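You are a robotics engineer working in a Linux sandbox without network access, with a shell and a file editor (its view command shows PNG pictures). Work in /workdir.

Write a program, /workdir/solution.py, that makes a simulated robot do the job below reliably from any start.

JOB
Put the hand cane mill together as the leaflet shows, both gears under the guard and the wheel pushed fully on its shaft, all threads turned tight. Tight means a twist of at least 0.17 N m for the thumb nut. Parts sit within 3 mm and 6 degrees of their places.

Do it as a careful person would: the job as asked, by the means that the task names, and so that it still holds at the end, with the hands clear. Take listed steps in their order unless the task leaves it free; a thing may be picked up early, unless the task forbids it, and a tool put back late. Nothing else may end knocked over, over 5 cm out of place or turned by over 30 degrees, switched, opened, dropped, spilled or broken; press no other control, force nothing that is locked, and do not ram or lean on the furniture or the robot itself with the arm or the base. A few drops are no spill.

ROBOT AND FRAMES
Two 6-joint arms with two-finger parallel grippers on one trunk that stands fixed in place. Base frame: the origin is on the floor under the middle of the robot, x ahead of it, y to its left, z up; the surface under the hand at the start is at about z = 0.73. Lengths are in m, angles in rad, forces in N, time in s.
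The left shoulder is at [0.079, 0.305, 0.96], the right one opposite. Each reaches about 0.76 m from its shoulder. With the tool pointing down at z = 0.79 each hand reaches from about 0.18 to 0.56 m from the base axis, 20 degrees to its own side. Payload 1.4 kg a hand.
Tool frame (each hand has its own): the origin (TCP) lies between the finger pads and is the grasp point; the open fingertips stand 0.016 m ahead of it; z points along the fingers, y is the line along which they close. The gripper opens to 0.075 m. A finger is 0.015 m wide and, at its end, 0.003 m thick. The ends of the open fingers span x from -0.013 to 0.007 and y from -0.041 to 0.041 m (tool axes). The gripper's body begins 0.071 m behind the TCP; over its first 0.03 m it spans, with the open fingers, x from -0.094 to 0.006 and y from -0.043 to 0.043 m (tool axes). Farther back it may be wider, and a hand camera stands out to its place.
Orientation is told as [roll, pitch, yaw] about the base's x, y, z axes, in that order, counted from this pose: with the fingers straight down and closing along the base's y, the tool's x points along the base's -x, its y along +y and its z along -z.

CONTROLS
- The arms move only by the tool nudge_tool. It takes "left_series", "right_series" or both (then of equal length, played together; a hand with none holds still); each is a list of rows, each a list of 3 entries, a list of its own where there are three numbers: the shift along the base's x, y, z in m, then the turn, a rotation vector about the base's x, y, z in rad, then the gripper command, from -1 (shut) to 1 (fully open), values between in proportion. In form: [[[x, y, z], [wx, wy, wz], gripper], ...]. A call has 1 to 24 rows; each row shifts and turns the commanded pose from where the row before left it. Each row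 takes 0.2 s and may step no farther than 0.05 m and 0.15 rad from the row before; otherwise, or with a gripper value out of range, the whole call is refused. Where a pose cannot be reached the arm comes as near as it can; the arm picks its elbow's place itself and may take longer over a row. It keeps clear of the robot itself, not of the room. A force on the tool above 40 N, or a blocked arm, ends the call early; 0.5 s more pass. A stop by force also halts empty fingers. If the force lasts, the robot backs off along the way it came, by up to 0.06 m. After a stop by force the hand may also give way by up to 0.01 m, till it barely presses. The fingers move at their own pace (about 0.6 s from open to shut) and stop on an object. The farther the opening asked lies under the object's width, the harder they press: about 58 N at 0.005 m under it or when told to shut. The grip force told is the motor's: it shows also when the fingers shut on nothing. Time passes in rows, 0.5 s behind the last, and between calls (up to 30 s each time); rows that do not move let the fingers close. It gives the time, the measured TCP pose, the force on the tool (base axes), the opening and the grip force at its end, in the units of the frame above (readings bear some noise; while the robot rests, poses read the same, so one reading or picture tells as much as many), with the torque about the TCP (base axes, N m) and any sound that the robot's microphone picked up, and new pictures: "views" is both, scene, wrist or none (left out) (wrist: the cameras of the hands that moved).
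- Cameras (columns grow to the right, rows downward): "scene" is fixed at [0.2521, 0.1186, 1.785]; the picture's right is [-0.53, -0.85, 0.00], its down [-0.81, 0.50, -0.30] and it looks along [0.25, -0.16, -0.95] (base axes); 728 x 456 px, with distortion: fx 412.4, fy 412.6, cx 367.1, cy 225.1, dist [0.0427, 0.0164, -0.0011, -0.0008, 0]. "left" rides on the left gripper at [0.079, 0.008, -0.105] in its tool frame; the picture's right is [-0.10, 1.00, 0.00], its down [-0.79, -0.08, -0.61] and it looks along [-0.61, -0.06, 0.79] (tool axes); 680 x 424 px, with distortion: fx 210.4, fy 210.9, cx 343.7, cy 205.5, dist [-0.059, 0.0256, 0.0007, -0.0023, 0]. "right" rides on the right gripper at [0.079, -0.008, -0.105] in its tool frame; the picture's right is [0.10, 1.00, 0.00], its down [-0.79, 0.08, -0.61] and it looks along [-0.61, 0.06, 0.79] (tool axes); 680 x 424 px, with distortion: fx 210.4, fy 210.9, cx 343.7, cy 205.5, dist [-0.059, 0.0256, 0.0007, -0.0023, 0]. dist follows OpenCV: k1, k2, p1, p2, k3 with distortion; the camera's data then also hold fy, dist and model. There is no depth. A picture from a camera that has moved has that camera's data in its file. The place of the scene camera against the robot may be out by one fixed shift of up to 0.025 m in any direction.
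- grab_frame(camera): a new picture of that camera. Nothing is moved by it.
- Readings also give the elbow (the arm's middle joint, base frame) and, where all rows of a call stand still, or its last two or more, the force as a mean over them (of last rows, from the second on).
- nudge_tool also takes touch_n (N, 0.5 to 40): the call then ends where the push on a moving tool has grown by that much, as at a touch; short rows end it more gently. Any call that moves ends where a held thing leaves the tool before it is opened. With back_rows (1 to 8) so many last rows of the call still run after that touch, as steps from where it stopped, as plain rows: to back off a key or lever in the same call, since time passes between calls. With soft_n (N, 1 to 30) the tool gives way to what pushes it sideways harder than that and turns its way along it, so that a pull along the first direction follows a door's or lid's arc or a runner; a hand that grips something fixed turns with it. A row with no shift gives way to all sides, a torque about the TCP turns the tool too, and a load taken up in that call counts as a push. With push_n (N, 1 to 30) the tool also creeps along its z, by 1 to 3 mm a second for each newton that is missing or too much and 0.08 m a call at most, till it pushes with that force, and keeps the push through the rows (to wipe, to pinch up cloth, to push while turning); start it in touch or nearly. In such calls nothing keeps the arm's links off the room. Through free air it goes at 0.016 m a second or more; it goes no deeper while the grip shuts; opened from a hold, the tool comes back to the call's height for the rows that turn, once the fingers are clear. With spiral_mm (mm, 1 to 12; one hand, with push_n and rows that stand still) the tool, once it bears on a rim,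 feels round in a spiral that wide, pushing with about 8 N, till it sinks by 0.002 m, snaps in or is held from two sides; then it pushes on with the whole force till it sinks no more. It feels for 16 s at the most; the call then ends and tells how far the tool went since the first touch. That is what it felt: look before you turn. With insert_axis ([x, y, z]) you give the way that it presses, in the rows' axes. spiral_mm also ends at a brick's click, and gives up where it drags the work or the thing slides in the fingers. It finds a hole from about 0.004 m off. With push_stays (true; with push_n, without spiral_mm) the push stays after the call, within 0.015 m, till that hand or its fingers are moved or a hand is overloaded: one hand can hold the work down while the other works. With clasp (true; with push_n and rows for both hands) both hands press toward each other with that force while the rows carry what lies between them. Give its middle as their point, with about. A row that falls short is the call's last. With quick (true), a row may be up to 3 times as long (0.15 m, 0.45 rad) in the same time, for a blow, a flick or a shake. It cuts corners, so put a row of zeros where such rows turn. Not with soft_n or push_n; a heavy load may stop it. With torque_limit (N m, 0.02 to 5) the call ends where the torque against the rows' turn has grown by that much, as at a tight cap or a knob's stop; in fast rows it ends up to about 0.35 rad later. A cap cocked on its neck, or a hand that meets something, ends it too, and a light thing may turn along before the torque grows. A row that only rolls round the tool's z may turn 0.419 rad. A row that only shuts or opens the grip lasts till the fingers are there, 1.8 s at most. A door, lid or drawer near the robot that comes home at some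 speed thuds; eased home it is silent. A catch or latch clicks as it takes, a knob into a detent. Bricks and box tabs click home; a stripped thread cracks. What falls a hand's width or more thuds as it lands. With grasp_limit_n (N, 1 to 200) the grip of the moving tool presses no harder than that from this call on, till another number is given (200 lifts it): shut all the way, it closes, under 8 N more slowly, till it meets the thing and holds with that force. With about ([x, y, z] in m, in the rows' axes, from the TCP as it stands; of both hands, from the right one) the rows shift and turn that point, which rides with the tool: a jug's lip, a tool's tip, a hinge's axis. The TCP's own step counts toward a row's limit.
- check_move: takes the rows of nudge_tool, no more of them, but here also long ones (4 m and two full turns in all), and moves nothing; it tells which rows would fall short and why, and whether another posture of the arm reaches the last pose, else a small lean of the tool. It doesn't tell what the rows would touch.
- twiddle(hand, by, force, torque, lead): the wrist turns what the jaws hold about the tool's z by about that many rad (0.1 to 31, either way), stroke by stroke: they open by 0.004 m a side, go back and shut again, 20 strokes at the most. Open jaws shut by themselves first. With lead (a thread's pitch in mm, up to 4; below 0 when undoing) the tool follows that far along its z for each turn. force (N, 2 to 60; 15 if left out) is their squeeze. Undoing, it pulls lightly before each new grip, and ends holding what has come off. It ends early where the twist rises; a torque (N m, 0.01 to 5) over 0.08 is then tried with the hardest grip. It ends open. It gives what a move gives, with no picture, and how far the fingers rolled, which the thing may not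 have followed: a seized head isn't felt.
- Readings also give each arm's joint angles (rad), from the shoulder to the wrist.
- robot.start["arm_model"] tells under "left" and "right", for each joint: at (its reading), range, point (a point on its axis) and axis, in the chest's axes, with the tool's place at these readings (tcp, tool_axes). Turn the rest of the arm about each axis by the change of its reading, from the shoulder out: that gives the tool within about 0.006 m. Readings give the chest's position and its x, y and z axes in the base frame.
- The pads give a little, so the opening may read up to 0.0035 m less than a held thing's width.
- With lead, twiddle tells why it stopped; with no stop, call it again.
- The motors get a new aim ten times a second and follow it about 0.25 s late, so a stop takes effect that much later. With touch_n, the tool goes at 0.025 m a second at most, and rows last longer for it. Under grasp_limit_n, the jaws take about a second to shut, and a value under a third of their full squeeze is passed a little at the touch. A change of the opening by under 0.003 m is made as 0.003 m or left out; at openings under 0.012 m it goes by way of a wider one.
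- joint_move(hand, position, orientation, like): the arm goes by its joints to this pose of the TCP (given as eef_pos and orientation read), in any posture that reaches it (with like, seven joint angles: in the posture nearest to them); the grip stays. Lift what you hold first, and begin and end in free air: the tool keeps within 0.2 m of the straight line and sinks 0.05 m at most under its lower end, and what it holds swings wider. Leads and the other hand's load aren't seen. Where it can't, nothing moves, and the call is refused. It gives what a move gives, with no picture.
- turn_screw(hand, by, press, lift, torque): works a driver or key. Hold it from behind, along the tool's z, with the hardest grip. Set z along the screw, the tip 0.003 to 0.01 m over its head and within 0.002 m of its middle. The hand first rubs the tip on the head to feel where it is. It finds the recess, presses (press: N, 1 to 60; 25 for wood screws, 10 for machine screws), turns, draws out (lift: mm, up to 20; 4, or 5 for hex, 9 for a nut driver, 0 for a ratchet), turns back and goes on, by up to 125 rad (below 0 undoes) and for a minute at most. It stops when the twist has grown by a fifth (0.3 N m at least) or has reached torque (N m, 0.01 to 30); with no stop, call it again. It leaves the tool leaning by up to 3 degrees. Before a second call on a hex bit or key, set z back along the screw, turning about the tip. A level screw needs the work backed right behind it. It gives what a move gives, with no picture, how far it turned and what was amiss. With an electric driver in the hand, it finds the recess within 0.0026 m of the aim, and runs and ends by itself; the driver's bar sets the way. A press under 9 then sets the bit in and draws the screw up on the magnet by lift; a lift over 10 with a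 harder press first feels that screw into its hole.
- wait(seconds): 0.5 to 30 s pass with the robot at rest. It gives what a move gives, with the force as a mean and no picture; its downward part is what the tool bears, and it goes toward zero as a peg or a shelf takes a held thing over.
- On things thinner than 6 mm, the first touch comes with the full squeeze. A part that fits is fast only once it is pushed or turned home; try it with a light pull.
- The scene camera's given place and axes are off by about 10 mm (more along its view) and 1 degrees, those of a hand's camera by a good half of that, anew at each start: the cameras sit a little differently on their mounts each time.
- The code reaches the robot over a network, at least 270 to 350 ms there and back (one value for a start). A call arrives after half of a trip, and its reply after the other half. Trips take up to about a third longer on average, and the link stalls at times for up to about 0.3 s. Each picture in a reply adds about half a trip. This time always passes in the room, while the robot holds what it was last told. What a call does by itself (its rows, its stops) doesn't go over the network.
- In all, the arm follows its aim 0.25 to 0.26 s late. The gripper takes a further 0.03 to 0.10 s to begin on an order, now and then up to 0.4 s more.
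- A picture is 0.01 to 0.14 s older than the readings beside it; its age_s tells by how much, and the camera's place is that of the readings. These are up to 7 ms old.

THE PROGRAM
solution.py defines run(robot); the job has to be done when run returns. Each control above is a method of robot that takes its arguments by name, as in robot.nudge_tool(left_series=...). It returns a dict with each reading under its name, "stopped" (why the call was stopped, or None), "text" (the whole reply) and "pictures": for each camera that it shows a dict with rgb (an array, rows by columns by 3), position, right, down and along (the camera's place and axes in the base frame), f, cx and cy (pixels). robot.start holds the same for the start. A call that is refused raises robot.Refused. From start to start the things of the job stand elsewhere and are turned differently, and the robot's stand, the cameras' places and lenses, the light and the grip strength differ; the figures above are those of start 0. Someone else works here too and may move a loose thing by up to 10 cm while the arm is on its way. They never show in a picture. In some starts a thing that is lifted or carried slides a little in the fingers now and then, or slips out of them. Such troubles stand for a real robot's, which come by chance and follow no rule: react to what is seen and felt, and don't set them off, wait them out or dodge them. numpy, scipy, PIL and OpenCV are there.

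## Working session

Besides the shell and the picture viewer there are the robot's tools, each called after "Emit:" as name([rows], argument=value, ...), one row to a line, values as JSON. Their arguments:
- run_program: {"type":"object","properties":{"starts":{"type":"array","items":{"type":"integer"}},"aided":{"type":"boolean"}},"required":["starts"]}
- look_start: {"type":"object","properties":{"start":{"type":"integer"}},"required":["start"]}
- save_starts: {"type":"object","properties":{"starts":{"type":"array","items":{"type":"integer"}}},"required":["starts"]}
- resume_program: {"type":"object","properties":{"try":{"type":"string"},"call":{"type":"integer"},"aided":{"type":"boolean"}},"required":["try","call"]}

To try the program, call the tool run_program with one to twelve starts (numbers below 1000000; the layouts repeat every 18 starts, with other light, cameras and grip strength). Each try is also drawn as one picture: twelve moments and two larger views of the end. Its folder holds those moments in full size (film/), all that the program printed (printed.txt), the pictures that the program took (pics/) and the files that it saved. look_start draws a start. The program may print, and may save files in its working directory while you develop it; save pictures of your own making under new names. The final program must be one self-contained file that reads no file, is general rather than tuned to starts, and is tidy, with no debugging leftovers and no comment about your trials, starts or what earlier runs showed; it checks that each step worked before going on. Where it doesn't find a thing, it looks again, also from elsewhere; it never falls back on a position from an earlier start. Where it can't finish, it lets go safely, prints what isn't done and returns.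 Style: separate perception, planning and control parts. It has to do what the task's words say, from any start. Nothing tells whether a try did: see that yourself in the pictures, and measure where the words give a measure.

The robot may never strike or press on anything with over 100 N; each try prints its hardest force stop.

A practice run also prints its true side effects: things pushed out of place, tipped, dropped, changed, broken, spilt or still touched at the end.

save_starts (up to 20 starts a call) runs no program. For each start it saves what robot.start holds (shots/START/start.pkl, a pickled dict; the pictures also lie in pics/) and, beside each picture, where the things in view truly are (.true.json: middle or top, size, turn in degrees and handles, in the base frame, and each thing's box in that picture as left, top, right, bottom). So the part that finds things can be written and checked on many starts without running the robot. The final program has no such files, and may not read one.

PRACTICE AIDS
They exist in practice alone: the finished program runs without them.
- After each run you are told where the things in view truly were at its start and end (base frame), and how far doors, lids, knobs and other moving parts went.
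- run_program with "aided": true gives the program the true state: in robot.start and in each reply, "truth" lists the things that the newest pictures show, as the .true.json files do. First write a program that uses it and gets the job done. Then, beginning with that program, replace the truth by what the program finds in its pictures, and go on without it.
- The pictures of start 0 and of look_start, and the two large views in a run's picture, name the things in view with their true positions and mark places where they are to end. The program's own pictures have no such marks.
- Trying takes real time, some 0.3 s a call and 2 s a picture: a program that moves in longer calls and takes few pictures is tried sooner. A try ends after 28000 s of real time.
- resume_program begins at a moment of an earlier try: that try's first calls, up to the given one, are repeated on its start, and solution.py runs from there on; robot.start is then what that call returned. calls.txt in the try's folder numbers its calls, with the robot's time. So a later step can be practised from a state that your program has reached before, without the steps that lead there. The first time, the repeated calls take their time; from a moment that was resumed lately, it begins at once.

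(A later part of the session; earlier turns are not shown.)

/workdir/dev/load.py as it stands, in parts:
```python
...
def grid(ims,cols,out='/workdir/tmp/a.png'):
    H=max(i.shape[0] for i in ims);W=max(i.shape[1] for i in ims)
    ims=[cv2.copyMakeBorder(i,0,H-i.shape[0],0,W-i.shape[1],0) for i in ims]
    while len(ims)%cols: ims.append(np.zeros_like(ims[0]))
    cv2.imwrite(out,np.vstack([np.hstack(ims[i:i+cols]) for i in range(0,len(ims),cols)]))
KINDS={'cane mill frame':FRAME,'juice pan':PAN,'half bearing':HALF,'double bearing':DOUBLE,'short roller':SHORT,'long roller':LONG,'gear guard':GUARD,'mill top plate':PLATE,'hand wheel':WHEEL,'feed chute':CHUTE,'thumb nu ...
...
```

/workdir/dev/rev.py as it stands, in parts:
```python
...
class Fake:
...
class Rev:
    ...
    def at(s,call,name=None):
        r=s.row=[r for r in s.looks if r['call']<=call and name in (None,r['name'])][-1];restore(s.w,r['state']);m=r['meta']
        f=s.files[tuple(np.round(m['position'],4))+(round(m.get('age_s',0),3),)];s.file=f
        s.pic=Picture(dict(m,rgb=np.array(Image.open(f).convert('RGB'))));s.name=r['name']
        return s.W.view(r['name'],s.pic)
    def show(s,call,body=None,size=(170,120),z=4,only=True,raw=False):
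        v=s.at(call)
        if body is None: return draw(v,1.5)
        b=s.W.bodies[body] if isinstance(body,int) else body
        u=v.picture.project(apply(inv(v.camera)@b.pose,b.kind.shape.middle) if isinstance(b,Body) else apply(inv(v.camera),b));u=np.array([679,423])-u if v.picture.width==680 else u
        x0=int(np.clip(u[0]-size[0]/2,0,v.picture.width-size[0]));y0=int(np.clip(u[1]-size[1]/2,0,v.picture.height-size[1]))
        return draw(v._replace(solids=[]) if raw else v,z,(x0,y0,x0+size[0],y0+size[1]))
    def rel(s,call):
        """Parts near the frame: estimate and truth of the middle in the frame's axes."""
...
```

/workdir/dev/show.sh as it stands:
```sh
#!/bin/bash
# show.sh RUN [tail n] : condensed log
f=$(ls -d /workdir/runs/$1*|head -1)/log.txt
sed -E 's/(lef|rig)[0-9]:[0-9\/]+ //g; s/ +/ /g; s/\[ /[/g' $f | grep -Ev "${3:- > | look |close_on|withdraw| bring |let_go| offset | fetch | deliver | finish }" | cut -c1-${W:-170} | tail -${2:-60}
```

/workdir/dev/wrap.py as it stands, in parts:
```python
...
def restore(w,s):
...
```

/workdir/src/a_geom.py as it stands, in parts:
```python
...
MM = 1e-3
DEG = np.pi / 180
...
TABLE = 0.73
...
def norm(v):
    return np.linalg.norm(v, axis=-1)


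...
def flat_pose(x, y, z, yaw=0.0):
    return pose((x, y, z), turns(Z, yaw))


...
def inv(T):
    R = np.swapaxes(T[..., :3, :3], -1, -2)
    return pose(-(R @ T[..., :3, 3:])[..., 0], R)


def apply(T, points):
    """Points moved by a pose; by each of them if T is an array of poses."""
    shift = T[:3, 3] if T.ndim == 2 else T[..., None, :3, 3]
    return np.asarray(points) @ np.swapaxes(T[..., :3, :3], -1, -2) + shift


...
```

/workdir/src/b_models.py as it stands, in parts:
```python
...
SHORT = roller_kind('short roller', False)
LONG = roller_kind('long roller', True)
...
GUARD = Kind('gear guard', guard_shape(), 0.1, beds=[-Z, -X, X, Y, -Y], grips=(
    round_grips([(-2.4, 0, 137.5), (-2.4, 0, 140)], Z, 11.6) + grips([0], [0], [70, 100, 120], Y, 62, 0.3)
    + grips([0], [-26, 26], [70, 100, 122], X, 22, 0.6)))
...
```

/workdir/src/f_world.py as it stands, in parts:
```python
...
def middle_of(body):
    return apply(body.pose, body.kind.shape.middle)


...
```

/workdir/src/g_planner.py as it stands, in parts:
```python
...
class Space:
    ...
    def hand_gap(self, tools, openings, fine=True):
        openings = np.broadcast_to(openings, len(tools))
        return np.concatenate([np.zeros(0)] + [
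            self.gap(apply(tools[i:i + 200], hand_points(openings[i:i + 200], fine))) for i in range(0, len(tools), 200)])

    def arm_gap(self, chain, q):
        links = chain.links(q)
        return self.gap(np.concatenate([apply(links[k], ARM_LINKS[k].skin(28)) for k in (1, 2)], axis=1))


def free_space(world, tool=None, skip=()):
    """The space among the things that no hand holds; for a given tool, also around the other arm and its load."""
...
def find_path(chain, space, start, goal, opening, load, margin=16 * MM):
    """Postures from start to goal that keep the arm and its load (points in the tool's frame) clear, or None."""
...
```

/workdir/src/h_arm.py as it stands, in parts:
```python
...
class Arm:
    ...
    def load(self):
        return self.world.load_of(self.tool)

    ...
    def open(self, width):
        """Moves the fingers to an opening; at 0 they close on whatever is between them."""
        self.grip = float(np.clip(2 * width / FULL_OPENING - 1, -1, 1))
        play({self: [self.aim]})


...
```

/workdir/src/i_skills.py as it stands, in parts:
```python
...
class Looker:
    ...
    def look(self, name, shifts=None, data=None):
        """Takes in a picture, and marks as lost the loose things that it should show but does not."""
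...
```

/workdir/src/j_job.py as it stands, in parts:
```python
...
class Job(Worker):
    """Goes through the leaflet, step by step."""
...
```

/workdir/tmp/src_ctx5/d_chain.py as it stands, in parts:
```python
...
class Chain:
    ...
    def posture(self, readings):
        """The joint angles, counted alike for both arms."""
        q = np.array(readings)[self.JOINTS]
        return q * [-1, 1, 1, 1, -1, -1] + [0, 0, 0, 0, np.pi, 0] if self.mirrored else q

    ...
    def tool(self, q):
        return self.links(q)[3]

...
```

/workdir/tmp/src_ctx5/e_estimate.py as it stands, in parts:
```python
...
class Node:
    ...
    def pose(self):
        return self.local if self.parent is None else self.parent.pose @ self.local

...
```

```bash
cd /workdir && cat > tmp/t.py <<'E'
exec(open('/workdir/dev/rev.py').read())
np.set_printoptions(precision=1,suppress=True,linewidth=200)
ck=pickle.load(open('runs/017_start2/ck_fail.pkl','rb'))
w=Job(Fake(ck['start']));restore(w,ck['state']);W=w.world
for a in w.arms:
    sp=free_space(W,a.tool)
    print(a.side,a.tool.pose[:3,3]*1e3,a.tool.posture/DEG,'home',a.tool.home/DEG,'hand gap',sp.hand_gap(a.tool.pose[None],a.tool.opening,False)*1e3,'arm',sp.arm_gap(a.chain,a.tool.posture[None])*1e3)
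    t=time.time();p=find_path(a.chain,sp,a.tool.posture,a.tool.home,a.tool.opening,np.zeros((0,3)));print(p and np.array(p)/DEG,time.time()-t)
E
python tmp/t.py; cat src/d_chain.py; sed -n '/^class Tool/,/^class Body/p' src/e_estimate.py
```

```text
left [ 348.4 -106.8  890.5] [ 71.8  58.8  54.8  74.9 163.1  99.2] home [-32.    4.8 101.9  73.3  90.    0. ] hand gap [13.2] arm [11.7]
None 3.673572540283203
right [372.4 -20.2 883.3] [-33.8  28.8  92.   49.7 124.1  73.9] home [ 32.    4.8 101.9  73.3  90.   -0. ] hand gap [15.5] arm [22.6]
[[-33.8  28.8  92.   49.7 124.1  73.9]
 [-34.    9.3  90.5  52.1 135.8  67.5]
 [ 32.    4.8 101.9  73.3  90.   -0. ]] 0.21914362907409668


# ======================================================================================
# Kinematics
# ======================================================================================
class Chain:
    """One arm: a turning base, three pitch joints, and a wrist that swings sideways and rolls."""
    JOINTS = [0, 1, 3, 4, 5, 6]

    def __init__(self, model, chest):
        self.mirrored = model['axis'][0][2] > 0
        at, points = self.posture(model['at']), np.array(model['point'])[self.JOINTS]
        self.low, self.high = np.sort([self.posture(limits) for limits in np.transpose(model['range'])], axis=0)
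        self.base = chest @ pose(np.r_[points[0, :2], points[1, 2]])
        self.shoulder = norm(points[1, :2] - points[0, :2])
        self.upper, self.fore = norm(points[2] - points[1]), norm(points[3] - points[2])
        outward = turns(Z, -at[0]) @ X
        forearm = points[3] - points[2]
        self.kink = at[1] + at[2] - np.arctan2(forearm @ outward, forearm[2])
        pitch = at[1:4].sum()
        down = outward * np.sin(pitch) + Z * np.cos(pitch)
        self.drop = (points[4] - points[3]) @ down
        self.tcp = np.array(model['tool_axes']) @ (model['tcp'] - points[3] - self.drop * down)
        self.low[2] = self.kink + 10 * DEG

    def posture(self, readings):
        """The joint angles, counted alike for both arms."""
        q = np.array(readings)[self.JOINTS]
        return q * [-1, 1, 1, 1, -1, -1] + [0, 0, 0, 0, np.pi, 0] if self.mirrored else q

    def links(self, q):
        """Poses of the upper arm, the forearm, the wrist and the tool; q may be an array of postures."""
        q = np.moveaxis(q, -1, 0)
        T = self.base @ pose(R=turns(Z, -q[0])) @ pose(X * self.shoulder, turns(Y, q[1]))
        fore = T @ pose(Z * self.upper, turns(Y, q[2] - self.kink))
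        wrist = fore @ pose(Z * self.fore, turns(Y, q[3] + self.kink))
        tool = wrist @ pose(Z * self.drop, turns(X, np.pi / 2 - q[4]) @ turns(Z, -q[5])) @ pose(self.tcp)
        return T, fore, wrist, tool

    def tool(self, q):
        return self.links(q)[3]

    def solve(self, T):
        """The joint angles for tool poses; NaN where the arm is too short."""
        T = inv(self.base) @ T
        wrist = T[..., :3, 3] - T[..., :3, :3] @ self.tcp
        azimuth = np.arctan2(wrist[..., 1], wrist[..., 0])
        R = turns(Z, -azimuth) @ T[..., :3, :3]
        pitch = np.arctan2(R[..., 0, 2], R[..., 2, 2]) % (2 * np.pi)
        out = norm(wrist[..., :2]) - self.shoulder - self.drop * np.sin(pitch)
        up = wrist[..., 2] - self.drop * np.cos(pitch)
        cosine = (out ** 2 + up ** 2 - self.upper ** 2 - self.fore ** 2) / (2 * self.upper * self.fore)
        bend = np.arccos(np.where(abs(cosine) <= 1, cosine, np.nan))
        lift = np.arctan2(out, up) - np.arctan2(self.fore * np.sin(bend), self.upper + self.fore * np.cos(bend))
        return np.stack([-azimuth, lift, bend + self.kink, pitch - lift - bend - self.kink,
                         np.pi / 2 + np.arcsin(np.clip(R[..., 1, 2], -1, 1)),
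                         np.arctan2(-R[..., 1, 0], R[..., 1, 1])], axis=-1)

    def room(self, q):
        """How far each joint is from its nearer limit."""
        return np.nan_to_num(np.minimum(q - self.low, self.high - q), nan=-1)

    def strain(self, q):
        """A cost that grows toward the joints' limits, the stretched elbow and the wrist's singular posture."""
        room = self.room(q) - np.array([0, 0, 10, 0, 8, 0]) * DEG
        return np.where(room.min(-1) > 4 * DEG, (ramp(room, 26 * DEG, 4 * DEG) ** 2).sum(-1), np.inf)

    def jacobian(self, q):
        """The tool's step, in its own axes, for a turn of each joint."""
        T = self.tool(q + np.vstack([np.zeros(6), 1e-5 * np.eye(6)]))
        return np.array([step_between(T[0], t) for t in T[1:]]).T / 1e-5

    def gravity(self, q, load):
        """The torque of the arm's own weight, and of a load at the tool, about each joint."""
        upper, fore, wrist, tool = self.links(q + np.vstack([np.zeros(6), 1e-5 * np.eye(6)]))
        masses = [(1.5, upper, Z * self.upper / 2), (1.0, fore, Z * self.fore / 2), (0.45, wrist, (-0.04, 0, 0.074)),
                  (0.4, tool, -self.tcp), (0.6, tool, (-0.035, 0, -0.09)), (load, tool, (0, 0, 0))]
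        energy = sum(9.81 * mass * (T[:, 2, :3] @ np.asarray(at, float) + T[:, 2, 3]) for mass, T, at in masses)
        return (energy[0] - energy[1:]) / 1e-5
class Tool:
    """A hand's true pose. Each joint is off its reading by an offset, its give, its lash and a passing wobble."""
    DEVIATIONS = np.array([[0.5, 0.5, 0.6, 1.8, 1.8, 1.8], [0.05, 0.04, 0.06, 0.35, 0.35, 0.35],
                           [0.1, 0.2, 0.2, 0.3, 0.3, 0.3], [0.09, 0.07, 0.09, 0.2, 0.2, 0.25]]) * DEG

    def __init__(self, estimate, chain):
        self.estimate, self.chain = estimate, chain
        self.errors = np.zeros((4, 6))
        self.rows = estimate.add(self, np.diag(self.DEVIATIONS.ravel() ** 2))
        self.q, self.load, self.opening = None, 0.0, FULL_OPENING
        outward = turns(Z, np.sign(chain.base[1, 3]) * 32 * DEG)
        self.home = chain.solve(pose(chain.base[:3, 3] * (1, 1, 0) + outward @ (0.25, 0, 0.97), outward @ TOOL_DOWN))

    def follow(self, q, opening):
        """Takes in the joints' readings after a move."""
        if self.q is not None:
            keep = np.exp(-norm(q - self.q) / 0.7)
            self.errors[3] *= keep
            wobble = slice(self.rows.stop - 6, self.rows.stop)
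            self.estimate.fade(wobble, keep, np.diag(self.DEVIATIONS[3] ** 2 * (1 - keep ** 2)))
        self.q, self.opening, self.factors = q, opening, self._factors(q)
        self.absorb(np.zeros(24))

    def _factors(self, q):
        torque = self.chain.gravity(q, self.load)
        return np.array([np.ones(6), torque, np.tanh(torque / 0.05), np.ones(6)])

    def absorb(self, change):
        self.errors = self.errors + change.reshape(4, 6)
        self.posture = self.q + (self.errors * self.factors).sum(0)
        self.pose = self.chain.tool(self.posture)

    def gradient(self):
        J = np.zeros((6, len(self.estimate.covariance)))
        J[:, self.rows] = np.tile(self.chain.jacobian(self.posture), 4) * self.factors.ravel()
        return J

    def reading_for(self, posture):
        """What the joints read when the arm truly is in this posture."""
        errors = self.errors * self._factors(posture)
        return posture - errors[:3].sum(0) - errors[3] * np.exp(-norm(posture - self.posture) / 0.7)

    def solids(self, posture=None):
        links = self.chain.links(self.posture if posture is None else posture)
        return hand_solids(links[3], self.opening) + [(CAMERA_STALK, links[3])] + list(zip(ARM_LINKS, links))


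class Body(Node):
```

View /workdir/runs/017_start2/film.png

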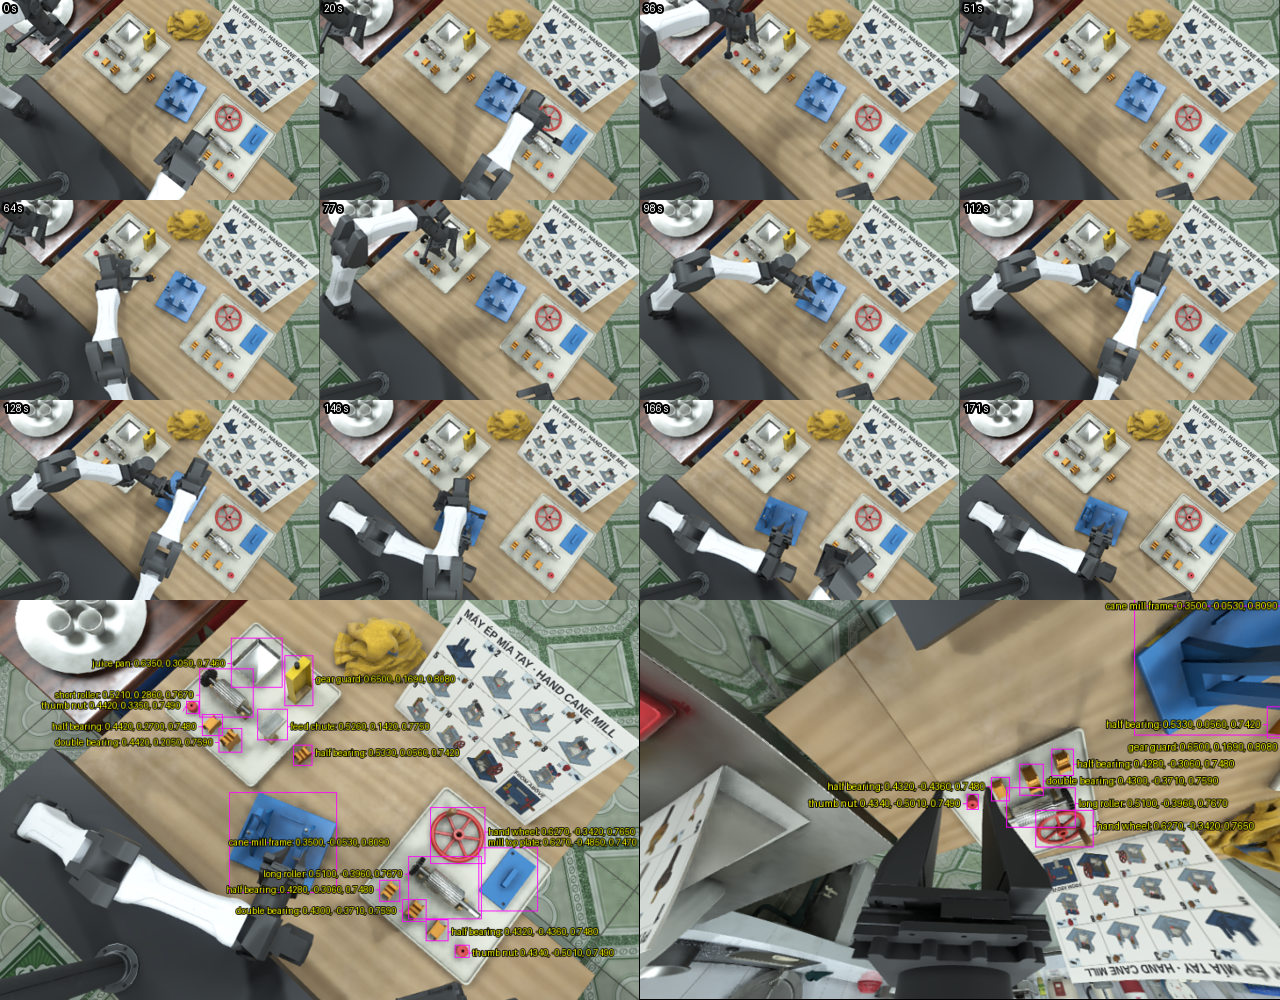

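```bash
cd /workdir && W=190 dev/show.sh 017_start4 2000 ' > | look |close_on|withdraw| bring |let_go| offset |search| -> |inspect' | head -90
```

```text
0 survey
14 _turn_frame_right
14 TRUTH F[0.491, 0.203]-14.0
14 CHECKPOINT survey call 14 t 49 cpu 12
14 place_frame
14 locate feed_chute10
16 adopt feed_chute10 fit 0.70/134
18 adopt feed_chute10 fit 0.67/168
18 carry_frame 
42 _lift_along 
48 _lower 
56 locate double_bearing12
61 adopt double_bearing12 fit 0.53/139
64 MOVED half bearing [475. -159. 748.] [480. -188. 748.] tilt 180
65 adopt double_bearing12 fit 0.67/153
65 locate half_bearing13
67 adopt half_bearing13 fit 0.54/78
69 adopt half_bearing13 fit 0.54/99
69 TRUTH F[0.341, 0.105]-59.0
69 CHECKPOINT 0 call 69 t 203 cpu 29
69 install juice pan
69 fetch juice_pan8 juice pan 
69 route LL 8.8
69 pick juice_pan8 left w2 g[41.3 -35.5 19.9] z[0 59 -81] to [340. 410. 730.] 
87 deliver left juice pan 
87 set_down left 
88 MOVED juice pan [680. 560. 780.] [338. 415. 781.] tilt 2
98 fetch juice_pan8 juice pan 
98 route L 1.4
98 pick juice_pan8 left w2 g[0.6 48.6 21. ] z[-10 0 -99] seat 
112 deliver left juice pan 
112 insert left juice pan 
113 MOVED juice pan [335. 417. 779.] [435. 160. 781.] tilt 1
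122 MOVED juice pan [421. 154. 769.] [381. 132. 764.] tilt 1
128 MOVED juice pan [372. 125. 762.] [368. 122. 762.] tilt 1
129 finish juice_pan8 juice pan
129 examine juice_pan8 juice pan
130 OFF [-0.8 32.9 3.7] 1.7
130 push juice_pan8 0.0329 [-0.8 81.9 32.3] [-0. -1000. -0.] [1000. 0. 0.] 0.04
141 MOVED juice pan [367. 122. 760.] [357. 116. 760.] tilt 4
143 MOVED juice pan [357. 116. 760.] [348. 111. 759.] tilt 4
145 MOVED juice pan [348. 111. 759.] [343. 108. 759.] tilt 4
147 MOVED juice pan [343. 108. 759.] [340. 106. 756.] tilt 0
149 examine juice_pan8 juice pan
150 OFF [-1.1 -0. 1.2] 1.3
150 = True
150 TRUTH jui[-1 0 26]t0 F[0.341, 0.105]-59.0
150 CHECKPOINT 1 call 150 t 346 cpu 43
150 install half bearing
150 fetch half_bearing11 half bearing 
150 route L 2.5
150 pick half_bearing11 left w23 g[0. -13. 11.3] z[0 67 -74] seat 
164 deliver left half bearing 
164 insert left half bearing 
165 MOVED half bearing [470. -28. 784.] [366. 63. 893.] tilt 0
168 _enter left half bearing 
197 finish half_bearing11 half bearing
197 examine half_bearing11 half bearing
208 TROUBLE examine the half bearing is not in its seat
208 TROUBLE finish the half bearing is not in its seat
208 recover 
208 locate half_bearing11
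210 adopt half_bearing11 fit 0.46/68
239 adopt half_bearing11 fit 0.53/51
283 adopt half_bearing11 fit 0.47/118
285 adopt half_bearing11 fit 0.69/66
285 locate top_plate16
285 ->
288 adopt top_plate16 fit 0.80/193
290 adopt top_plate16 fit 0.75/224
290 fetch half_bearing11 half bearing 
290 route LL 6.7
290 pick half_bearing11 left w23 g[0. -15. 6.2] z[0 99 10] to [350. -60. 749.9] 
307 MOVED half bearing [488. 515. 757.] [488. 516. 816.] tilt 180
308 deliver left half bearing 
308 set_down left 
309 MOVED half bearing [470. -28. 784.] [385. -29. 792.] tilt 176
318 MOVED half bearing [354. -53. 749.] [351. -49. 745.] tilt 176
321 locate half_bearing5
321 ->
341 adopt half_bearing5 fit 0.61/33
373 adopt half_bearing5 fit 0.67/80
377 adopt half_bearing5 fit 0.59/110
377 locate half_bearing11
394 adopt half_bearing11 fit 0.52/69
404 adopt half_bearing11 fit 0.63/135
408 adopt half_bearing11 fit 0.74/40
414 adopt half_bearing11 fit 0.48/107
448 adopt half_bearing11 fit 0.57/37
451 adopt half_bearing11 fit 0.60/101
```

```bash
cd /workdir && W=230 dev/show.sh 017_start4 20000 'zzz' | awk '$1>=42 && $1<=69' | grep -v 'search\|inspect'; echo; W=230 dev/show.sh 017_start4 20000 'zzz' | awk '$1>=164 && $1<=210' | grep -v 'search\|inspect' | cut -c1-150
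```

```text
42 > r 1 p [536.8 155.4 844.4] lag [0.4 -0.4 1.4] [0. 0. -0.] F [1.6 1.4 -0.4] w 16.0
42 _lift_along 
43 > l 9 p [449.3 231.5 855.8] lag [-0.2 0.4 3.9] [0. -0.2 0.1] F [0. 0.5 -11.2] w 16.0
43 > r 9 p [536.3 153. 846.9] lag [0.1 2.2 9.5] [0.6 -0.7 0.2] F [-1.8 -0.5 -13.5] w 16.0
44 > l 1 p [449.8 231. 856.9] lag [-0.7 0.9 2.8] [-0.1 -0.1 0.3] F [0.1 -0.2 -13. ] w 16.0
44 > r 1 p [535.5 153.8 849.4] lag [1. 1.4 7. ] [0.5 -0.6 0.4] F [3.5 2.7 -13.5] w 16.0
45 > l 1 p [449.9 232.1 859. ] lag [-0.8 -0.2 0.7] [0. 0.1 0.1] F [-0.5 -1.2 -11.8] w 16.0
45 > r 1 p [536.3 153.9 851.8] lag [0.2 1.4 4.5] [0.5 -0.3 0.3] F [5.5 4.3 -13.1] w 16.0
46 > l 10 p [393.1 221.4 861.2] lag [1. 1.2 -1.6] [0.2 -0.2 -0.1] F [1.9 -0.8 -10.5] w 16.0
46 > r 10 p [465.3 131.9 855.3] lag [2.3 0.6 1. ] [0.3 -0.7 0.1] F [3.9 2.2 -13.7] w 16.0
47 > l 9 p [361.8 208.9 858.9] lag [1.6 1.8 0.8] [0.4 -0.4 -0.4] F [1.1 -1.8 -10.4] w 16.0
47 > r 9 p [403.7 100.5 855.4] lag [2.8 1.9 1. ] [0.2 -0.7 -0.1] F [4.2 5.1 -13.7] w 16.0
48 > l 12 p [335.1 157.3 861.5] lag [-0.3 -0.4 -1.8] [0. -0.1 -0.5] F [-4.2 0. -11.3] w 16.0
48 > r 12 p [340.6 42.3 858. ] lag [0.4 -1.8 -1.9] [-0.5 0. -0.2] F [4. 5. -14.] w 16.0
48 _lower 
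49 > l 6 p [334.3 156.1 849.7] lag [-0.2 1.7 -2.5] [0.5 -0.2 -0.1] F [1.5 -1.5 -5.4] w 16.0
49 > r 6 p [340.2 41. 846.1] lag [0.8 0.5 -2.5] [0. -0.2 0.1] F [-0.3 -1.6 -8. ] w 16.0
50 > l 16 p [335.5 157.3 848.5] lag [-1.4 0.5 -1.3] [0.2 0.1 -0.5] F [-2.7 0.3 -0.9] w 16.0
50 > r 16 p [341.7 43.7 846.9] lag [-0.6 -2. -3.3] [-0.7 0.1 0. ] F [-1.8 -4.1 3.9] w 16.0
50 withdraw right
51 > r 1 p [341.9 43.6 847.2] lag [-0.8 -1.9 -3.6] [-0.8 0.2 0. ] F [0.9 0.3 0.5] w 29.8
52 > r 8 p [343.2 44.6 894.4] lag [-1.5 -0.9 0.4] [-0. 0. -0.1] F [-0.5 0.3 -0.7] w 29.8
53 look right *fra0:68/419 lon15:59/199 han17:56/138 gea9:61/112 sho7:41/38 fee10:61/68 jui8:64/60 hal3:45/58 hal11:60/111 top16:58/55
53 withdraw left
54 > l 1 p [334.4 157.3 847.6] lag [-0.6 0.2 -0.5] [0.2 -0.1 -0.3] F [-0.8 0.6 0.1] w 29.8
55 > l 8 p [334.3 157. 895.8] lag [0.9 -0.2 0.6] [-0.1 -0. 0. ] F [0.9 0. -1.3] w 29.8
56 look left *fra0:67/569 lon15:53/204 sho7:53/59 han17:62/225 top16:54/134 dou12:13/41L hal11:33/72 dou4:43/72 hal5:60/51 thu6:72/28
56 locate double_bearing12
56 -> fit 0.19/87[788.2 -173.8 740.3] fit 0.18/77[789.9 -154.9 740. ] fit 0.17/73[789. -166.2 739.9]
58 > r 26 p [273.9 -431.7 967.8] lag [-1.9 -1. 2.2] [0.3 -0.1 -0.1] F [-2.1 1.4 -1. ] w 29.8
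59 > l 1 p [334.8 156.9 895.4] lag [0.5 0.4 0.2] [-0.1 0.1 0. ] F [-0.8 0. 0.1] w 74.6
60 > l 16 p [437.1 -73.4 853.8] lag [0.5 -1.2 -0.1] [-0.2 -0.4 0.3] F [-1.9 2. -0.2] w 74.6
61 look left lon15:72/198 top16:66/69 han17:66/186 fra0:75/446 hal11:52/111 hal13:64/98 gea9:67/236 thu14:79/60 jui8:66/155
61 -> fit 0.53/139[470.3 -101.5 758.1] fit 0.55/115[473.6 -102.2 755.2] fit 0.52/144[470.2 -101.4 758.2]
61 adopt double_bearing12 fit 0.53/139
62 > l 24 p [272.5 432.4 971. ] lag [-0.3 -0.2 -1.1] [-0.2 -0.1 -0.3] F [1.6 0.6 0.6] w 74.6
63 > r 1 p [273.3 -431.9 968.7] lag [-1.3 -0.5 1.4] [0.2 -0.1 0.2] F [-1. 1.9 -0.2] w 74.9
64 MOVED half bearing [475. -159. 748.] [480. -188. 748.] tilt 180
64 > r 17 p [480.1 -155.4 817.1] lag [-0.4 -0.4 -1.9] [0.4 0.2 -0.4] F [-2.7 0.2 0.1] w 74.9
65 look right lon15:59/197 han17:57/102 dou12:67/158 hal13:3/98L gea9:66/175 thu14:65/70 hal11:60/95 fee10:53/82 sho7:58/104 jui8:64/69 fra0:79/133 dou4:44/78 hal3:50/59 hal5:54/28
65 -> fit 0.67/153[470.1 -100.7 758.6] fit 0.68/149[470.2 -100.5 758.7] fit 0.64/165[470.2 -100.4 758.2]
65 adopt double_bearing12 fit 0.67/153
65 locate half_bearing13
65 -> fit 0.49/78[473. -192.1 738. ] fit 0.46/93[471.6 -193.1 755. ] fit 0.49/56[477. -193.5 745.6]
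66 > r 6 p [481.3 -228.1 831.2] lag [-1.9 -1.4 0.6] [-0.5 -0.2 0.2] F [-2. 1.2 -1. ] w 74.9
67 look right lon15:58/237 top16:79/89 han17:56/107 dou12:67/159 thu14:78/53 fee10:68/105 hal11:63/110 gea9:60/81
67 -> fit 0.54/78[476.6 -195.5 747.3] fit 0.46/101[476.3 -195.6 747.9] fit 0.39/85[476.8 -190.2 730.3]
67 adopt half_bearing13 fit 0.54/78
68 > r 10 p [472.7 -180. 821.8] lag [1.4 -1.4 -0.3] [-0.3 -0.6 -0.5] F [2. 1.4 -0.5] w 74.9
69 look right lon15:57/344 top16:82/27 han17:68/436 dou12:41/217 hal13:52/108 thu14:71/60
69 -> fit 0.54/99[477.1 -196.6 746.2] fit 0.50/110[476.9 -196.5 746.4] fit 0.43/94[477.4 -197.3 745.2]
69 adopt half_bearing13 fit 0.54/99
69 TRUTH F[0.341, 0.105]-59.0
69 CHECKPOINT 0 call 69 t 203 cpu 29
69 install juice pan
69 fetch juice_pan8 juice pan 
69 route LL 8.8
69 pick juice_pan8 left w2 g[41.3 -35.5 19.9] z[0 59 -81] to [340. 410. 730.] 

164 look left lon15:61/141 han17:66/23 dou12:64/229 gea9:58/147 fee10:65/90 hal13:64/135 fra0:77/263 thu14:73/74 *hal11:62/139
164 deliver left half bearing 
164 insert left half bearing 
165 MOVED half bearing [470. -28. 784.] [366. 63. 893.] tilt 0
165 > l 15 p [355.6 51.3 905.6] lag [1.3 -2.1 1.6] [0.2 -0.9 0.2] F [-0.9 2.1 -2. ] w 22.4
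166 look left fra0:72/394 lon15:69/261 top16:71/127 han17:63/158 jui8:79/251 gea9:67/110 sho7:68/74 dou12:66/207 fee10:70/20 dou4:53/49 hal3:61/26 hal
167 > l 9 p [353.6 48.7 907.4] lag [0.6 -0.6 0.4] [0.2 -0.6 -0.1] F [0.6 0.8 0.7] w 22.4
168 > l 5 p [354. 47.2 907.4] lag [0.2 0.9 0.3] [-0. -0.3 0. ] F [0.3 1. -0.4] w 22.4
168 _enter left half bearing 
169 > l 6 p [354.9 48.4 893.7] lag [-0.7 -0.3 -0.3] [0.2 -0.2 -0. ] F [0.4 1.8 -0.6] w 22.4
170 > l 5 p [354.7 47.5 893.9] lag [-0.5 0.6 -0.5] [0. -0.2 0. ] F [-0.9 0.4 0.4] w 22.4
171 > l 5 p [353.4 49.7 892.2] lag [0.9 -1.6 1.2] [-0.1 0.3 0.2] F [0.4 -1.5 0.1] w 22.4
172 > l 5 p [355.7 48.6 894.3] lag [-1.4 -0.5 -1. ] [-0.1 0.3 0. ] F [-1.5 1.7 -0.8] w 22.4
173 look left fra0:73/392 lon15:66/232 jui8:75/237 han17:63/133 gea9:69/110 top16:73/107 sho7:36/28 dou12:65/246 fee10:71/22 hal3:60/26 *hal11:69/146
174 > l 5 p [352.4 48.3 892.7] lag [1.6 -0.1 0.8] [0.2 -0.4 -0.2] F [0.1 -0.1 -1.5] w 22.4
175 > l 5 p [354.2 46.9 891.8] lag [-0.1 1.3 1.6] [-0. 0. -0.1] F [-0.1 0.1 0.3] w 22.4
176 > l 5 p [353.9 47.7 894.9] lag [0.2 0.5 -1.4] [-0. 0. -0.1] F [-0.3 -0.8 -1.7] w 22.4
177 > l 5 p [354.2 48.3 892.9] lag [-0. -0.1 0.5] [-0.2 0. 0.3] F [0.5 -1.4 -1. ] w 22.4
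178 look left fra0:74/397 lon15:63/220 jui8:75/229 han17:62/134 gea9:68/111 top16:72/105 sho7:38/31 dou12:67/240 hal3:58/24 *hal11:69/146
179 > l 5 p [354.3 48.1 894.5] lag [-0.2 0.1 -1.1] [0.1 0.1 -0.1] F [0.2 0.9 -0.8] w 22.4
180 > l 5 p [354.5 48.1 894.4] lag [-0.4 0.1 -1. ] [0.1 0.1 0. ] F [-0.4 -0.8 -1.2] w 22.4
181 > l 5 p [354.5 48.3 893.1] lag [-0.4 -0.1 0.4] [0.1 0.2 -0. ] F [0.4 -1.4 -0.5] w 22.4
182 > l 5 p [353. 48.7 892.4] lag [1.1 -0.4 1.1] [-0.2 -0. 0.1] F [0.5 0. -0.3] w 22.4
183 look left fra0:72/395 lon15:61/215 jui8:75/232 han17:64/132 gea9:67/112 top16:67/104 sho7:55/29 dou12:66/238 hal3:61/26 *hal11:70/146
184 > l 5 p [356. 48.7 894.4] lag [-1.9 -0.5 -0.9] [-0. 0.1 0. ] F [-0.5 0.2 -0.8] w 22.4
185 > l 5 p [354.7 48.7 893.6] lag [-0.6 -0.5 -0.2] [-0.2 -0. -0. ] F [-0.3 -0.3 -1. ] w 22.4
186 > l 5 p [353.5 48.7 893.5] lag [0.6 -0.5 -0.1] [-0.4 -0.2 0.1] F [1.1 0.6 0.2] w 22.4
187 > l 5 p [353.2 48.8 893.2] lag [0.8 -0.5 0.3] [0.1 0. -0.1] F [0.8 -2. -0.5] w 22.4
188 look left fra0:73/391 lon15:65/210 jui8:76/233 han17:65/131 gea9:67/113 top16:71/100 sho7:47/29 dou12:66/239 hal3:55/30 *hal11:70/144
189 > l 2 p [354.6 48.2 889.5] lag [-0.6 0.1 -0.5] [0.2 0.1 -0.3] F [0.2 0.4 0.4] w 22.4
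190 > l 2 p [353.9 48.4 884.7] lag [0.1 -0.1 -0.2] [0.1 0. -0.3] F [0.1 0.5 -0.8] w 22.4
191 > l 5 p [354.8 48.9 877.8] lag [-0.8 -0.6 -3.2] [-0.2 0.4 -0.2] F [-1.8 0.9 2.9] w 22.4
192 > l 5 p [355.3 50.1 875.1] lag [-1.2 -1.6 -10.4] [-1.4 2. -0.1] F [-8.7 -3.7 14.3] w 22.4
193 > l 3 p [355.3 49.3 876.4] lag [-1.2 -0.8 -4.9] [-0.8 1.5 -0.1] F [-4.9 -1.3 6.2] w 22.4
194 look left fra0:73/378 lon15:60/208 jui8:71/269 han17:64/108 gea9:65/114 top16:74/71 dou12:67/272 sho7:41/29 fee10:68/21 hal3:53/27 *hal11:70/106
194 let_go left frame0 [1.9 1.3 1000. ]
195 > l 2 p [354.4 47.2 877.2] lag [0.3 0.5 -0.4] [-0. -0.1 0. ] F [-2.2 2. -0.2] w 22.4
195 withdraw left [1.9 1.3 1000. ]
196 > l 1 p [354.7 47. 877. ] lag [-0. 0.7 -0.2] [0.1 -0. -0. ] F [-0.4 -0.5 -0.5] w 36.5
197 > l 7 p [354. 47.2 916.3] lag [0.5 0. 0.9] [0.1 0.1 0.1] F [0.7 0.3 -1.2] w 36.5
197 finish half_bearing11 half bearing
197 examine half_bearing11 half bearing
198 look left fra0:69/442 lon15:68/217 han17:65/154 gea9:66/114 top16:67/122 sho7:62/62 jui8:77/157 fee10:41/37 dou12:68/161 hal3:54/28 hal5:27/20 *ha
199 > l 20 p [271.1 435.7 969.9] lag [1.3 -3.4 0.1] [-0.4 -0.4 -0.1] F [-1.5 -0.3 -1.3] w 36.5
200 > r 21 p [394.8 5. 842.8] lag [0. 1.7 -1.1] [0.3 0.4 -0.3] F [-3.2 -1.8 0.2] w 74.9
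201 look right fra0:55/438 jui8:50/170 gea9:66/278 sho7:65/134 fee10:62/34 dou4:55/102 hal3:56/78 hal13:57/100 hal5:49/40 thu6:64/30 *hal11:4/83
202 > r 21 p [273.5 -431.7 970. ] lag [-1.5 -1. 0. ] [-0.1 0.1 0. ] F [2.3 -1. 0.4] w 74.9
203 > l 1 p [271.2 436.3 970.1] lag [1.2 -4. -0.1] [-0.3 -0.2 -0.3] F [0. 0.2 0.5] w 74.9
205 > l 33 p [351.8 50. 860.7] lag [1. -0.2 1.9] [-0.1 -0.2 0.2] F [-1.7 2.6 -0.4] w 74.9
206 look left fra0:59/456 lon15:59/295 jui8:78/374 dou12:72/125 top16:83/110 hal13:61/86 han17:73/169 thu14:79/30 *hal11:29/65
207 > l 23 p [388.3 94. 850.8] lag [0.7 -1.1 0.3] [-0.9 0.2 0. ] F [-2.2 1.4 0. ] w 74.9
208 look left fra0:68/389 jui8:71/365 lon15:48/121 han17:58/339 top16:70/121 dou12:49/29 *hal11:9/66
208 TROUBLE examine the half bearing is not in its seat
208 TROUBLE finish the half bearing is not in its seat
208 recover 
208 locate half_bearing11
208 -> fit 0.25/31[272.3 -234.3 749.4] fit 0.21/35[264.6 -254.7 742.8] fit 0.20/31[258.9 -240. 747.9]
209 > l 19 p [348.4 48.5 850.8] lag [0.8 0.1 -1.5] [0.2 -0.2 -0.1] F [0.9 -1. 0. ] w 74.9
210 look left fra0:58/482 jui8:77/398 lon15:61/318 dou12:72/142 hal13:68/90 top16:84/73 thu14:74/31 han17:74/118
210 -> fit 0.46/68[367.3 -8.1 736.2] fit 0.45/71[375.4 -2.9 754. ] fit 0.40/68[374.5 -13.5 738.3]
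210 adopt half_bearing11 fit 0.46/68
```

```bash
cd /workdir && cat > tmp/t.py <<'E'
exec(open('/workdir/dev/rev.py').read())
np.set_printoptions(precision=1,suppress=True,linewidth=200)
R=Rev('017_start4')
for c in (164,188,194,198,201,206,208): R.rel(c)
R.at(194);P=apply(R.W.frame.pose,np.array([53,0,125])*MM)
grid([R.show(c,P,(170,120),3,raw=raw) for c,raw in ((188,0),(194,0),(198,1),(201,1),(206,1),(208,1))],3)
E
python tmp/t.py
```

```text
164 juice pan 8 est [-1.  -0.1 26.6] z [-0.  0.  1.] yaw -0.9 | true [-1.4 -0.3 26. ] yaw -1.0 tilt 0
188 juice pan 8 est [-1.1 -0.1 26.9] z [0. 0. 1.] yaw -0.8 | true [-1.4 -0.3 26. ] yaw -1.0 tilt 0
188 half bearing 11 est [ 51.8  -0.1 151.1] z [-0.  0.  1.] yaw 0.2 | true [ 50.6  -1.2 153. ] yaw 1.0 tilt 11
194 juice pan 8 est [-1.2 -0.1 26.9] z [0. 0. 1.] yaw -0.8 | true [-1.4 -0.3 26. ] yaw -1.0 tilt 0
194 half bearing 11 est [ 54.    0.3 135.2] z [-0. -0.  1.] yaw -0.2 | true [ 52.8  -1.4 138. ] yaw 0.0 tilt 13
198 juice pan 8 est [-1.1 -0.2 26.9] z [0. 0. 1.] yaw -0.7 | true [-1.4 -0.3 26. ] yaw -1.0 tilt 0
198 half bearing 11 est [54.   0.3 53.9] z [-0. -0.  1.] yaw -0.2 | true [ 52.8  -1.4 138. ] yaw 0.0 tilt 10
201 juice pan 8 est [-1.2 -0.3 26.9] z [0. 0. 1.] yaw -0.8 | true [-1.4 -0.3 26. ] yaw -1.0 tilt 0
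201 half bearing 11 est [54.   0.3 53.9] z [-0. -0.  1.] yaw -0.2 | true [ 52.8  -1.4 138. ] yaw 0.0 tilt 10
206 juice pan 8 est [-1.2 -0.3 26.9] z [0. 0. 1.] yaw -0.8 | true [-1.4 -0.3 26. ] yaw -1.0 tilt 0
206 half bearing 11 est [54.   0.3 53.9] z [-0. -0.  1.] yaw -0.2 | true [ 52.8  -1.4 138. ] yaw 0.0 tilt 10
208 juice pan 8 est [-1.2 -0.1 26.7] z [0. 0. 1.] yaw -0.8 | true [-1.4 -0.3 26. ] yaw -1.0 tilt 0
208 half bearing 11 est [54.   0.3 53.9] z [-0. -0.  1.] yaw -0.2 | true [ 52.8  -1.4 138. ] yaw 0.0 tilt 10
```

View /workdir/tmp/a.png

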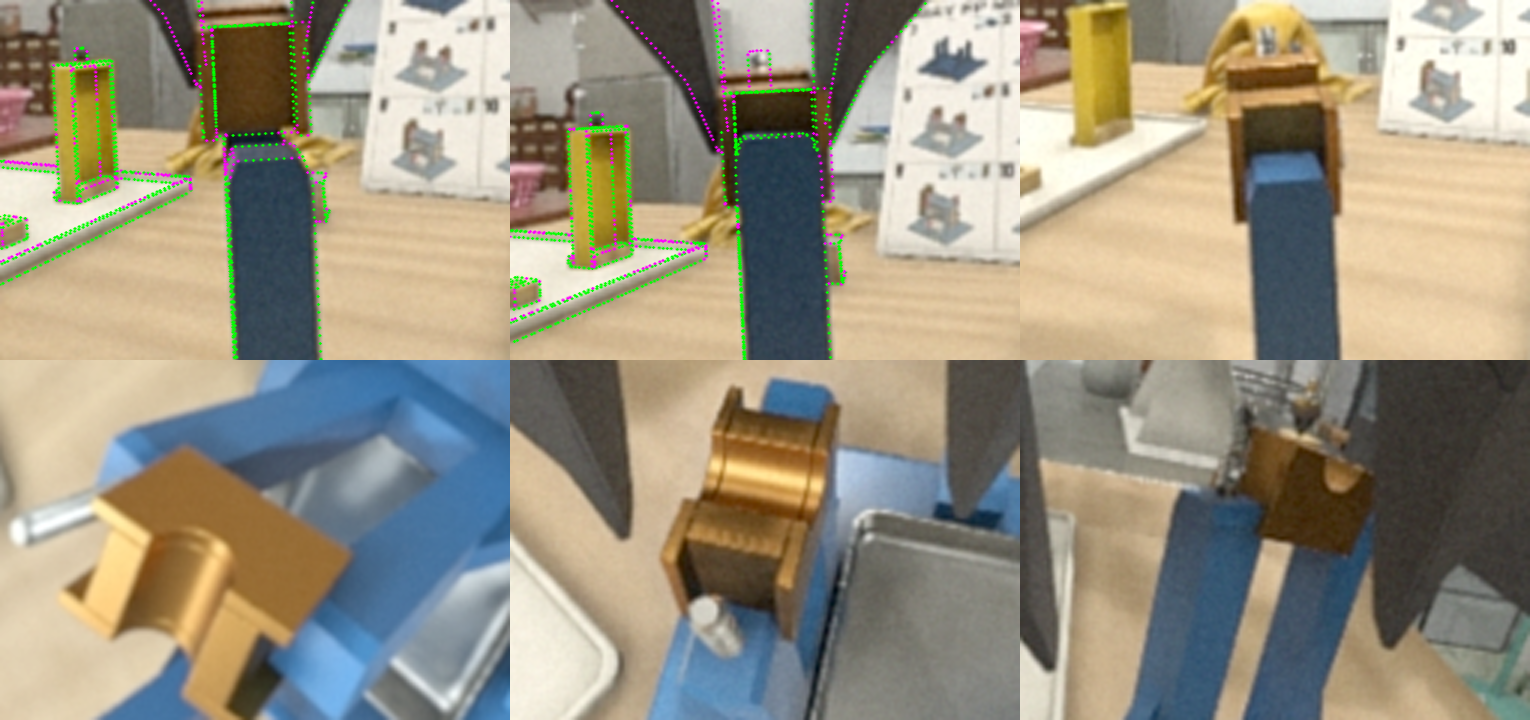

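```bash
cd /workdir && cat dev/load.py && cat > dev/inhand.py <<'E'
"""In-hand estimate against truth at each look."""
exec(open('/workdir/dev/rev.py').read())
np.set_printoptions(precision=1,suppress=True,linewidth=200)
for run in sys.argv[1:]:
    try: R=Rev(run)
    except Exception as e: print(run,e);continue
    print('==',run);last=None
    for r in R.looks:
        restore(R.w,r['state']);W=R.W
        for b in W.parts:
            if b.held and not b.lost and r['truth']:
                c=[t for t in r['truth'] if KINDS.get(t['name']) is b.kind]
                if not c: continue
                m=middle_of(b);t=min(c,key=lambda t:norm(t['centre']-m))
                if norm(t['centre']-m)>.05: continue
                tilt=np.arccos(np.clip(b.pose[2,0 if b.kind in(SHORT,LONG) else 2],-1,1))/DEG
                f=[t for t in r['truth'] if t['name']=='cane mill frame']
                e=m-t['centre']
                if f: e=apply(inv(W.frame.pose),m)-apply(inv(flat_pose(*f[0]['centre'][:2],TABLE,f[0]['yaw']*DEG)),t['centre'])
                bad=abs(tilt-t['tilt'])>3.5 and b.kind is not GUARD or norm(e)>.005
                if bad and last!=(b,r['call']//12): print(r['call'],r['name'],b.kind.name,'tilt est %.0f true %d'%(tilt,t['tilt']),e*1e3);last=(b,r['call']//12)
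E
python dev/inhand.py 017_start0 017_start5 017_start6 017_start7 017_start8 017_start9 017_start10 017_start12 017_start15 2>&1 | head -150
```

```text
import os;os.environ["OMP_NUM_THREADS"]="1";os.environ["OPENBLAS_NUM_THREADS"]="1"
import glob,pickle,json,time,sys,os
def source(upto='z'): return ''.join(open(f).read() for f in sorted(glob.glob('/workdir/src/*.py')) if os.path.basename(f)[0]<=upto)
for _f in sorted(glob.glob('/workdir/src/*.py')): exec(compile(open(_f).read(),_f,'exec'))
np.set_printoptions(precision=2,suppress=True,linewidth=170)
U6=np.r_[[1e3]*3,[1/DEG]*3]
def start_of(s): return pickle.load(open(f'/workdir/shots/{s}/start.pkl','rb'))
def truth_of(s): return json.load(open(glob.glob(f'/workdir/shots/{s}/pics/*scene*.true.json')[0]))['things']
def grid(ims,cols,out='/workdir/tmp/a.png'):
    H=max(i.shape[0] for i in ims);W=max(i.shape[1] for i in ims)
    ims=[cv2.copyMakeBorder(i,0,H-i.shape[0],0,W-i.shape[1],0) for i in ims]
    while len(ims)%cols: ims.append(np.zeros_like(ims[0]))
    cv2.imwrite(out,np.vstack([np.hstack(ims[i:i+cols]) for i in range(0,len(ims),cols)]))
KINDS={'cane mill frame':FRAME,'juice pan':PAN,'half bearing':HALF,'double bearing':DOUBLE,'short roller':SHORT,'long roller':LONG,'gear guard':GUARD,'mill top plate':PLATE,'hand wheel':WHEEL,'feed chute':CHUTE,'thumb nut':NUT}
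def layout(s):
    T=truth_of(s);g=lambda n:[t for t in T if t['name']==n]
    out=[]
    for tray,n,k,dy in((LEFT_TRAY,'juice pan',PAN,0),(RIGHT_TRAY,'mill top plate',PLATE,0)):
        t=g(n)[0];P=flat_pose(*t['centre'][:2],TABLE+.006,t['yaw']*DEG)@inv([p for kk,p in KIT[tray] if kk is k][0]);out.append([tray,P]);out+=[[kk,P@p] for kk,p in KIT[tray]]
    t=g('feed chute')[0]
    if t['tilt']>10: [o for o in out if o[0] is CHUTE][0][1]=flat_pose(*t['centre'][:2],t['foot_top_z'][0],t['yaw']*DEG)@CHUTE.beds[2]
    hs=[o for o in out if o[0] is HALF][1:]
    for t in g('half bearing'):
        if t['tilt']<10 and min(norm(o[1][:2,3]-t['centre'][:2]) for o in hs)>.01: out[1][1]=flat_pose(*t['centre'],t['yaw']*DEG)
    t=g('cane mill frame')[0]
    return out,flat_pose(*t['centre'][:2],TABLE,t['yaw']*DEG)
def draw(view,s=2,roi=None,gamma=0.75,only=None):
    pic=view.picture;im=(255*(pic.rgb[...,::-1]/255.)**gamma).astype(np.uint8);flip=pic.width==680
    if flip: im=im[::-1,::-1]
    x0,y0,x1,y1=roi or (0,0,pic.width,pic.height)
    im=cv2.resize(np.ascontiguousarray(im[y0:y1,x0:x1]),None,fx=s,fy=s,interpolation=cv2.INTER_CUBIC);sc=in_camera(view)
    for (own,_,_),(sh,T) in zip(view.solids,sc):
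        if sh in ARM_LINKS or sh is PALM or sh is CAMERA_STALK or (only and own not in only): continue
        o=Outline(pic,sh,T,SAME,sc,spacing=1.5 if s>1.5 else 2.5,most=5000)
        if o.count<2: continue
        c=Matches([o],np.zeros((6,6)),False).match(np.zeros(6),0.8)[1]
        for u,cc in zip(o.pixels,c):
            if flip:u=np.array([679,423])-u
            u=(u-[x0,y0]+0.5)*s-0.5
            cv2.circle(im,(int(u[0]*16),int(u[1]*16)),14 if s>2.5 else 10,(0,255,0) if cc>0.5 else (255,0,255),-1,cv2.LINE_AA,4)
    return im
def given(d): return pose(d['position'],orthonormal(np.c_[d['right'],d['down'],d['along']]))
== 017_start0
978 right gear guard tilt est 1 true 5 [ 5.1 -0.6 -0.7]
== 017_start5
380 right double bearing tilt est 8 true 1 [0.9 6.1 0.4]
403 left double bearing tilt est 9 true 1 [1.4 3.2 0.7]
413 left double bearing tilt est 1 true 10 [1.7 3.4 0.9]
424 left double bearing tilt est 0 true 9 [2.2 3.7 0.5]
432 left double bearing tilt est 1 true 9 [1.3 3.  0.3]
448 left double bearing tilt est 0 true 9 [2.4 3.7 1.7]
458 left double bearing tilt est 0 true 10 [2.3 3.5 1. ]
474 left double bearing tilt est 1 true 10 [1.9 4.  1.8]
480 left double bearing tilt est 0 true 10 [1.9 4.  1.2]
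496 left double bearing tilt est 1 true 10 [1.7 3.7 1.6]
504 left double bearing tilt est 1 true 10 [1.9 3.5 1.2]
517 left double bearing tilt est 0 true 10 [2.5 3.3 1.4]
533 left double bearing tilt est 0 true 9 [1.8 3.7 1.6]
543 left double bearing tilt est 0 true 10 [2.  4.2 1.8]
554 left double bearing tilt est 1 true 10 [2.5 3.6 1.7]
568 left double bearing tilt est 0 true 9 [-3.7  2.2  1.4]
684 left double bearing tilt est 6 true 0 [0.1 4.8 1.7]
== 017_start6
286 right half bearing tilt est 4 true 0 [-0.3 -2.9 -0.4]
293 right half bearing tilt est 0 true 4 [ 0.6 -1.1  0.2]
== 017_start7
170 right half bearing tilt est 7 true 0 [ 0.2 -1.  -2.2]
184 right half bearing tilt est 0 true 7 [ 0.8 -0.6 -1.6]
199 right half bearing tilt est 90 true 71 [-3.8  5.3 -0.8]
434 left double bearing tilt est 6 true 0 [0.  0.3 3.3]
944 left feed chute tilt est 12 true 1 [0.2 0.9 3.6]
951 left feed chute tilt est 2 true 10 [-0.2  1.7  4.7]
962 left feed chute tilt est 2 true 4 [-0.4  1.5  6.3]
972 left feed chute tilt est 1 true 2 [-0.2  2.5  5.6]
984 left feed chute tilt est 1 true 6 [-0.9  3.1  6.3]
998 left feed chute tilt est 1 true 10 [-0.3  5.2  5.7]
1008 left feed chute tilt est 10 true 12 [0.2 3.  5.8]
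1020 left feed chute tilt est 6 true 14 [0.3 5.2 6.4]
1038 left feed chute tilt est 20 true 21 [-0.8  2.4  4.8]
1048 left feed chute tilt est 39 true 38 [-54.4  76.3   4.8]
1064 left feed chute tilt est 64 true 63 [-67.2 129.1   1.7]
1072 left feed chute tilt est 67 true 66 [-67.4 149.6   1.2]
1080 scene feed chute tilt est 61 true 61 [-67.9 140.4   1.1]
1097 scene feed chute tilt est 52 true 51 [-110.3  139.8    2.5]
== 017_start8
150 right half bearing tilt est 5 true 0 [ 2.   2.2 -1.6]
159 right half bearing tilt est 0 true 5 [ 0.3  0.8 -1.1]
979 left gear guard tilt est 90 true 89 [  2.9 -11.7  -1.3]
== 017_start9
672 left thumb nut tilt est 0 true 0 [2.7 4.7 0.3]
867 left feed chute tilt est 58 true 59 [ 5.7 -0.8 -2. ]
912 left gear guard tilt est 1 true 0 [ 4.4  2.3 -1.8]
== 017_start10
699 left thumb nut tilt est 0 true 0 [-2.5 -5.9  2.3]
== 017_start12
257 right half bearing tilt est 7 true 1 [ 0.1  1.6 -1.9]
267 right half bearing tilt est 0 true 8 [ 0.3  1.2 -1.2]
277 right half bearing tilt est 0 true 8 [-0.2  1.4 -2. ]
320 left half bearing tilt est 0 true 5 [-0.4  0.7  1.4]
947 left feed chute tilt est 64 true 60 [-2.6 -2.8  3.8]
949 left feed chute tilt est 59 true 55 [-1.   2.5  3.7]
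974 left feed chute tilt est 0 true 4 [3.5 0.2 1. ]
1080 left feed chute tilt est 1 true 5 [ 2.3 -0.5  0.6]
1160 left feed chute tilt est 58 true 59 [ 1.2  6.9 -4. ]
1184 left feed chute tilt est 57 true 58 [ 1.3  5.9 -5. ]
1230 left gear guard tilt est 0 true 0 [-5.3 -0.9  8.2]
1259 left gear guard tilt est 92 true 89 [ 1.7 -6.1  6.9]
1289 left gear guard tilt est 88 true 89 [-9.   5.  -1.6]
== 017_start15
91 left juice pan tilt est 0 true 1 [-6.1 -0.1 -0.1]
207 right half bearing tilt est 1 true 6 [ 0.   1.8 -2.5]
260 left half bearing tilt est 8 true 1 [ 0.3 -7.7  9.2]
```

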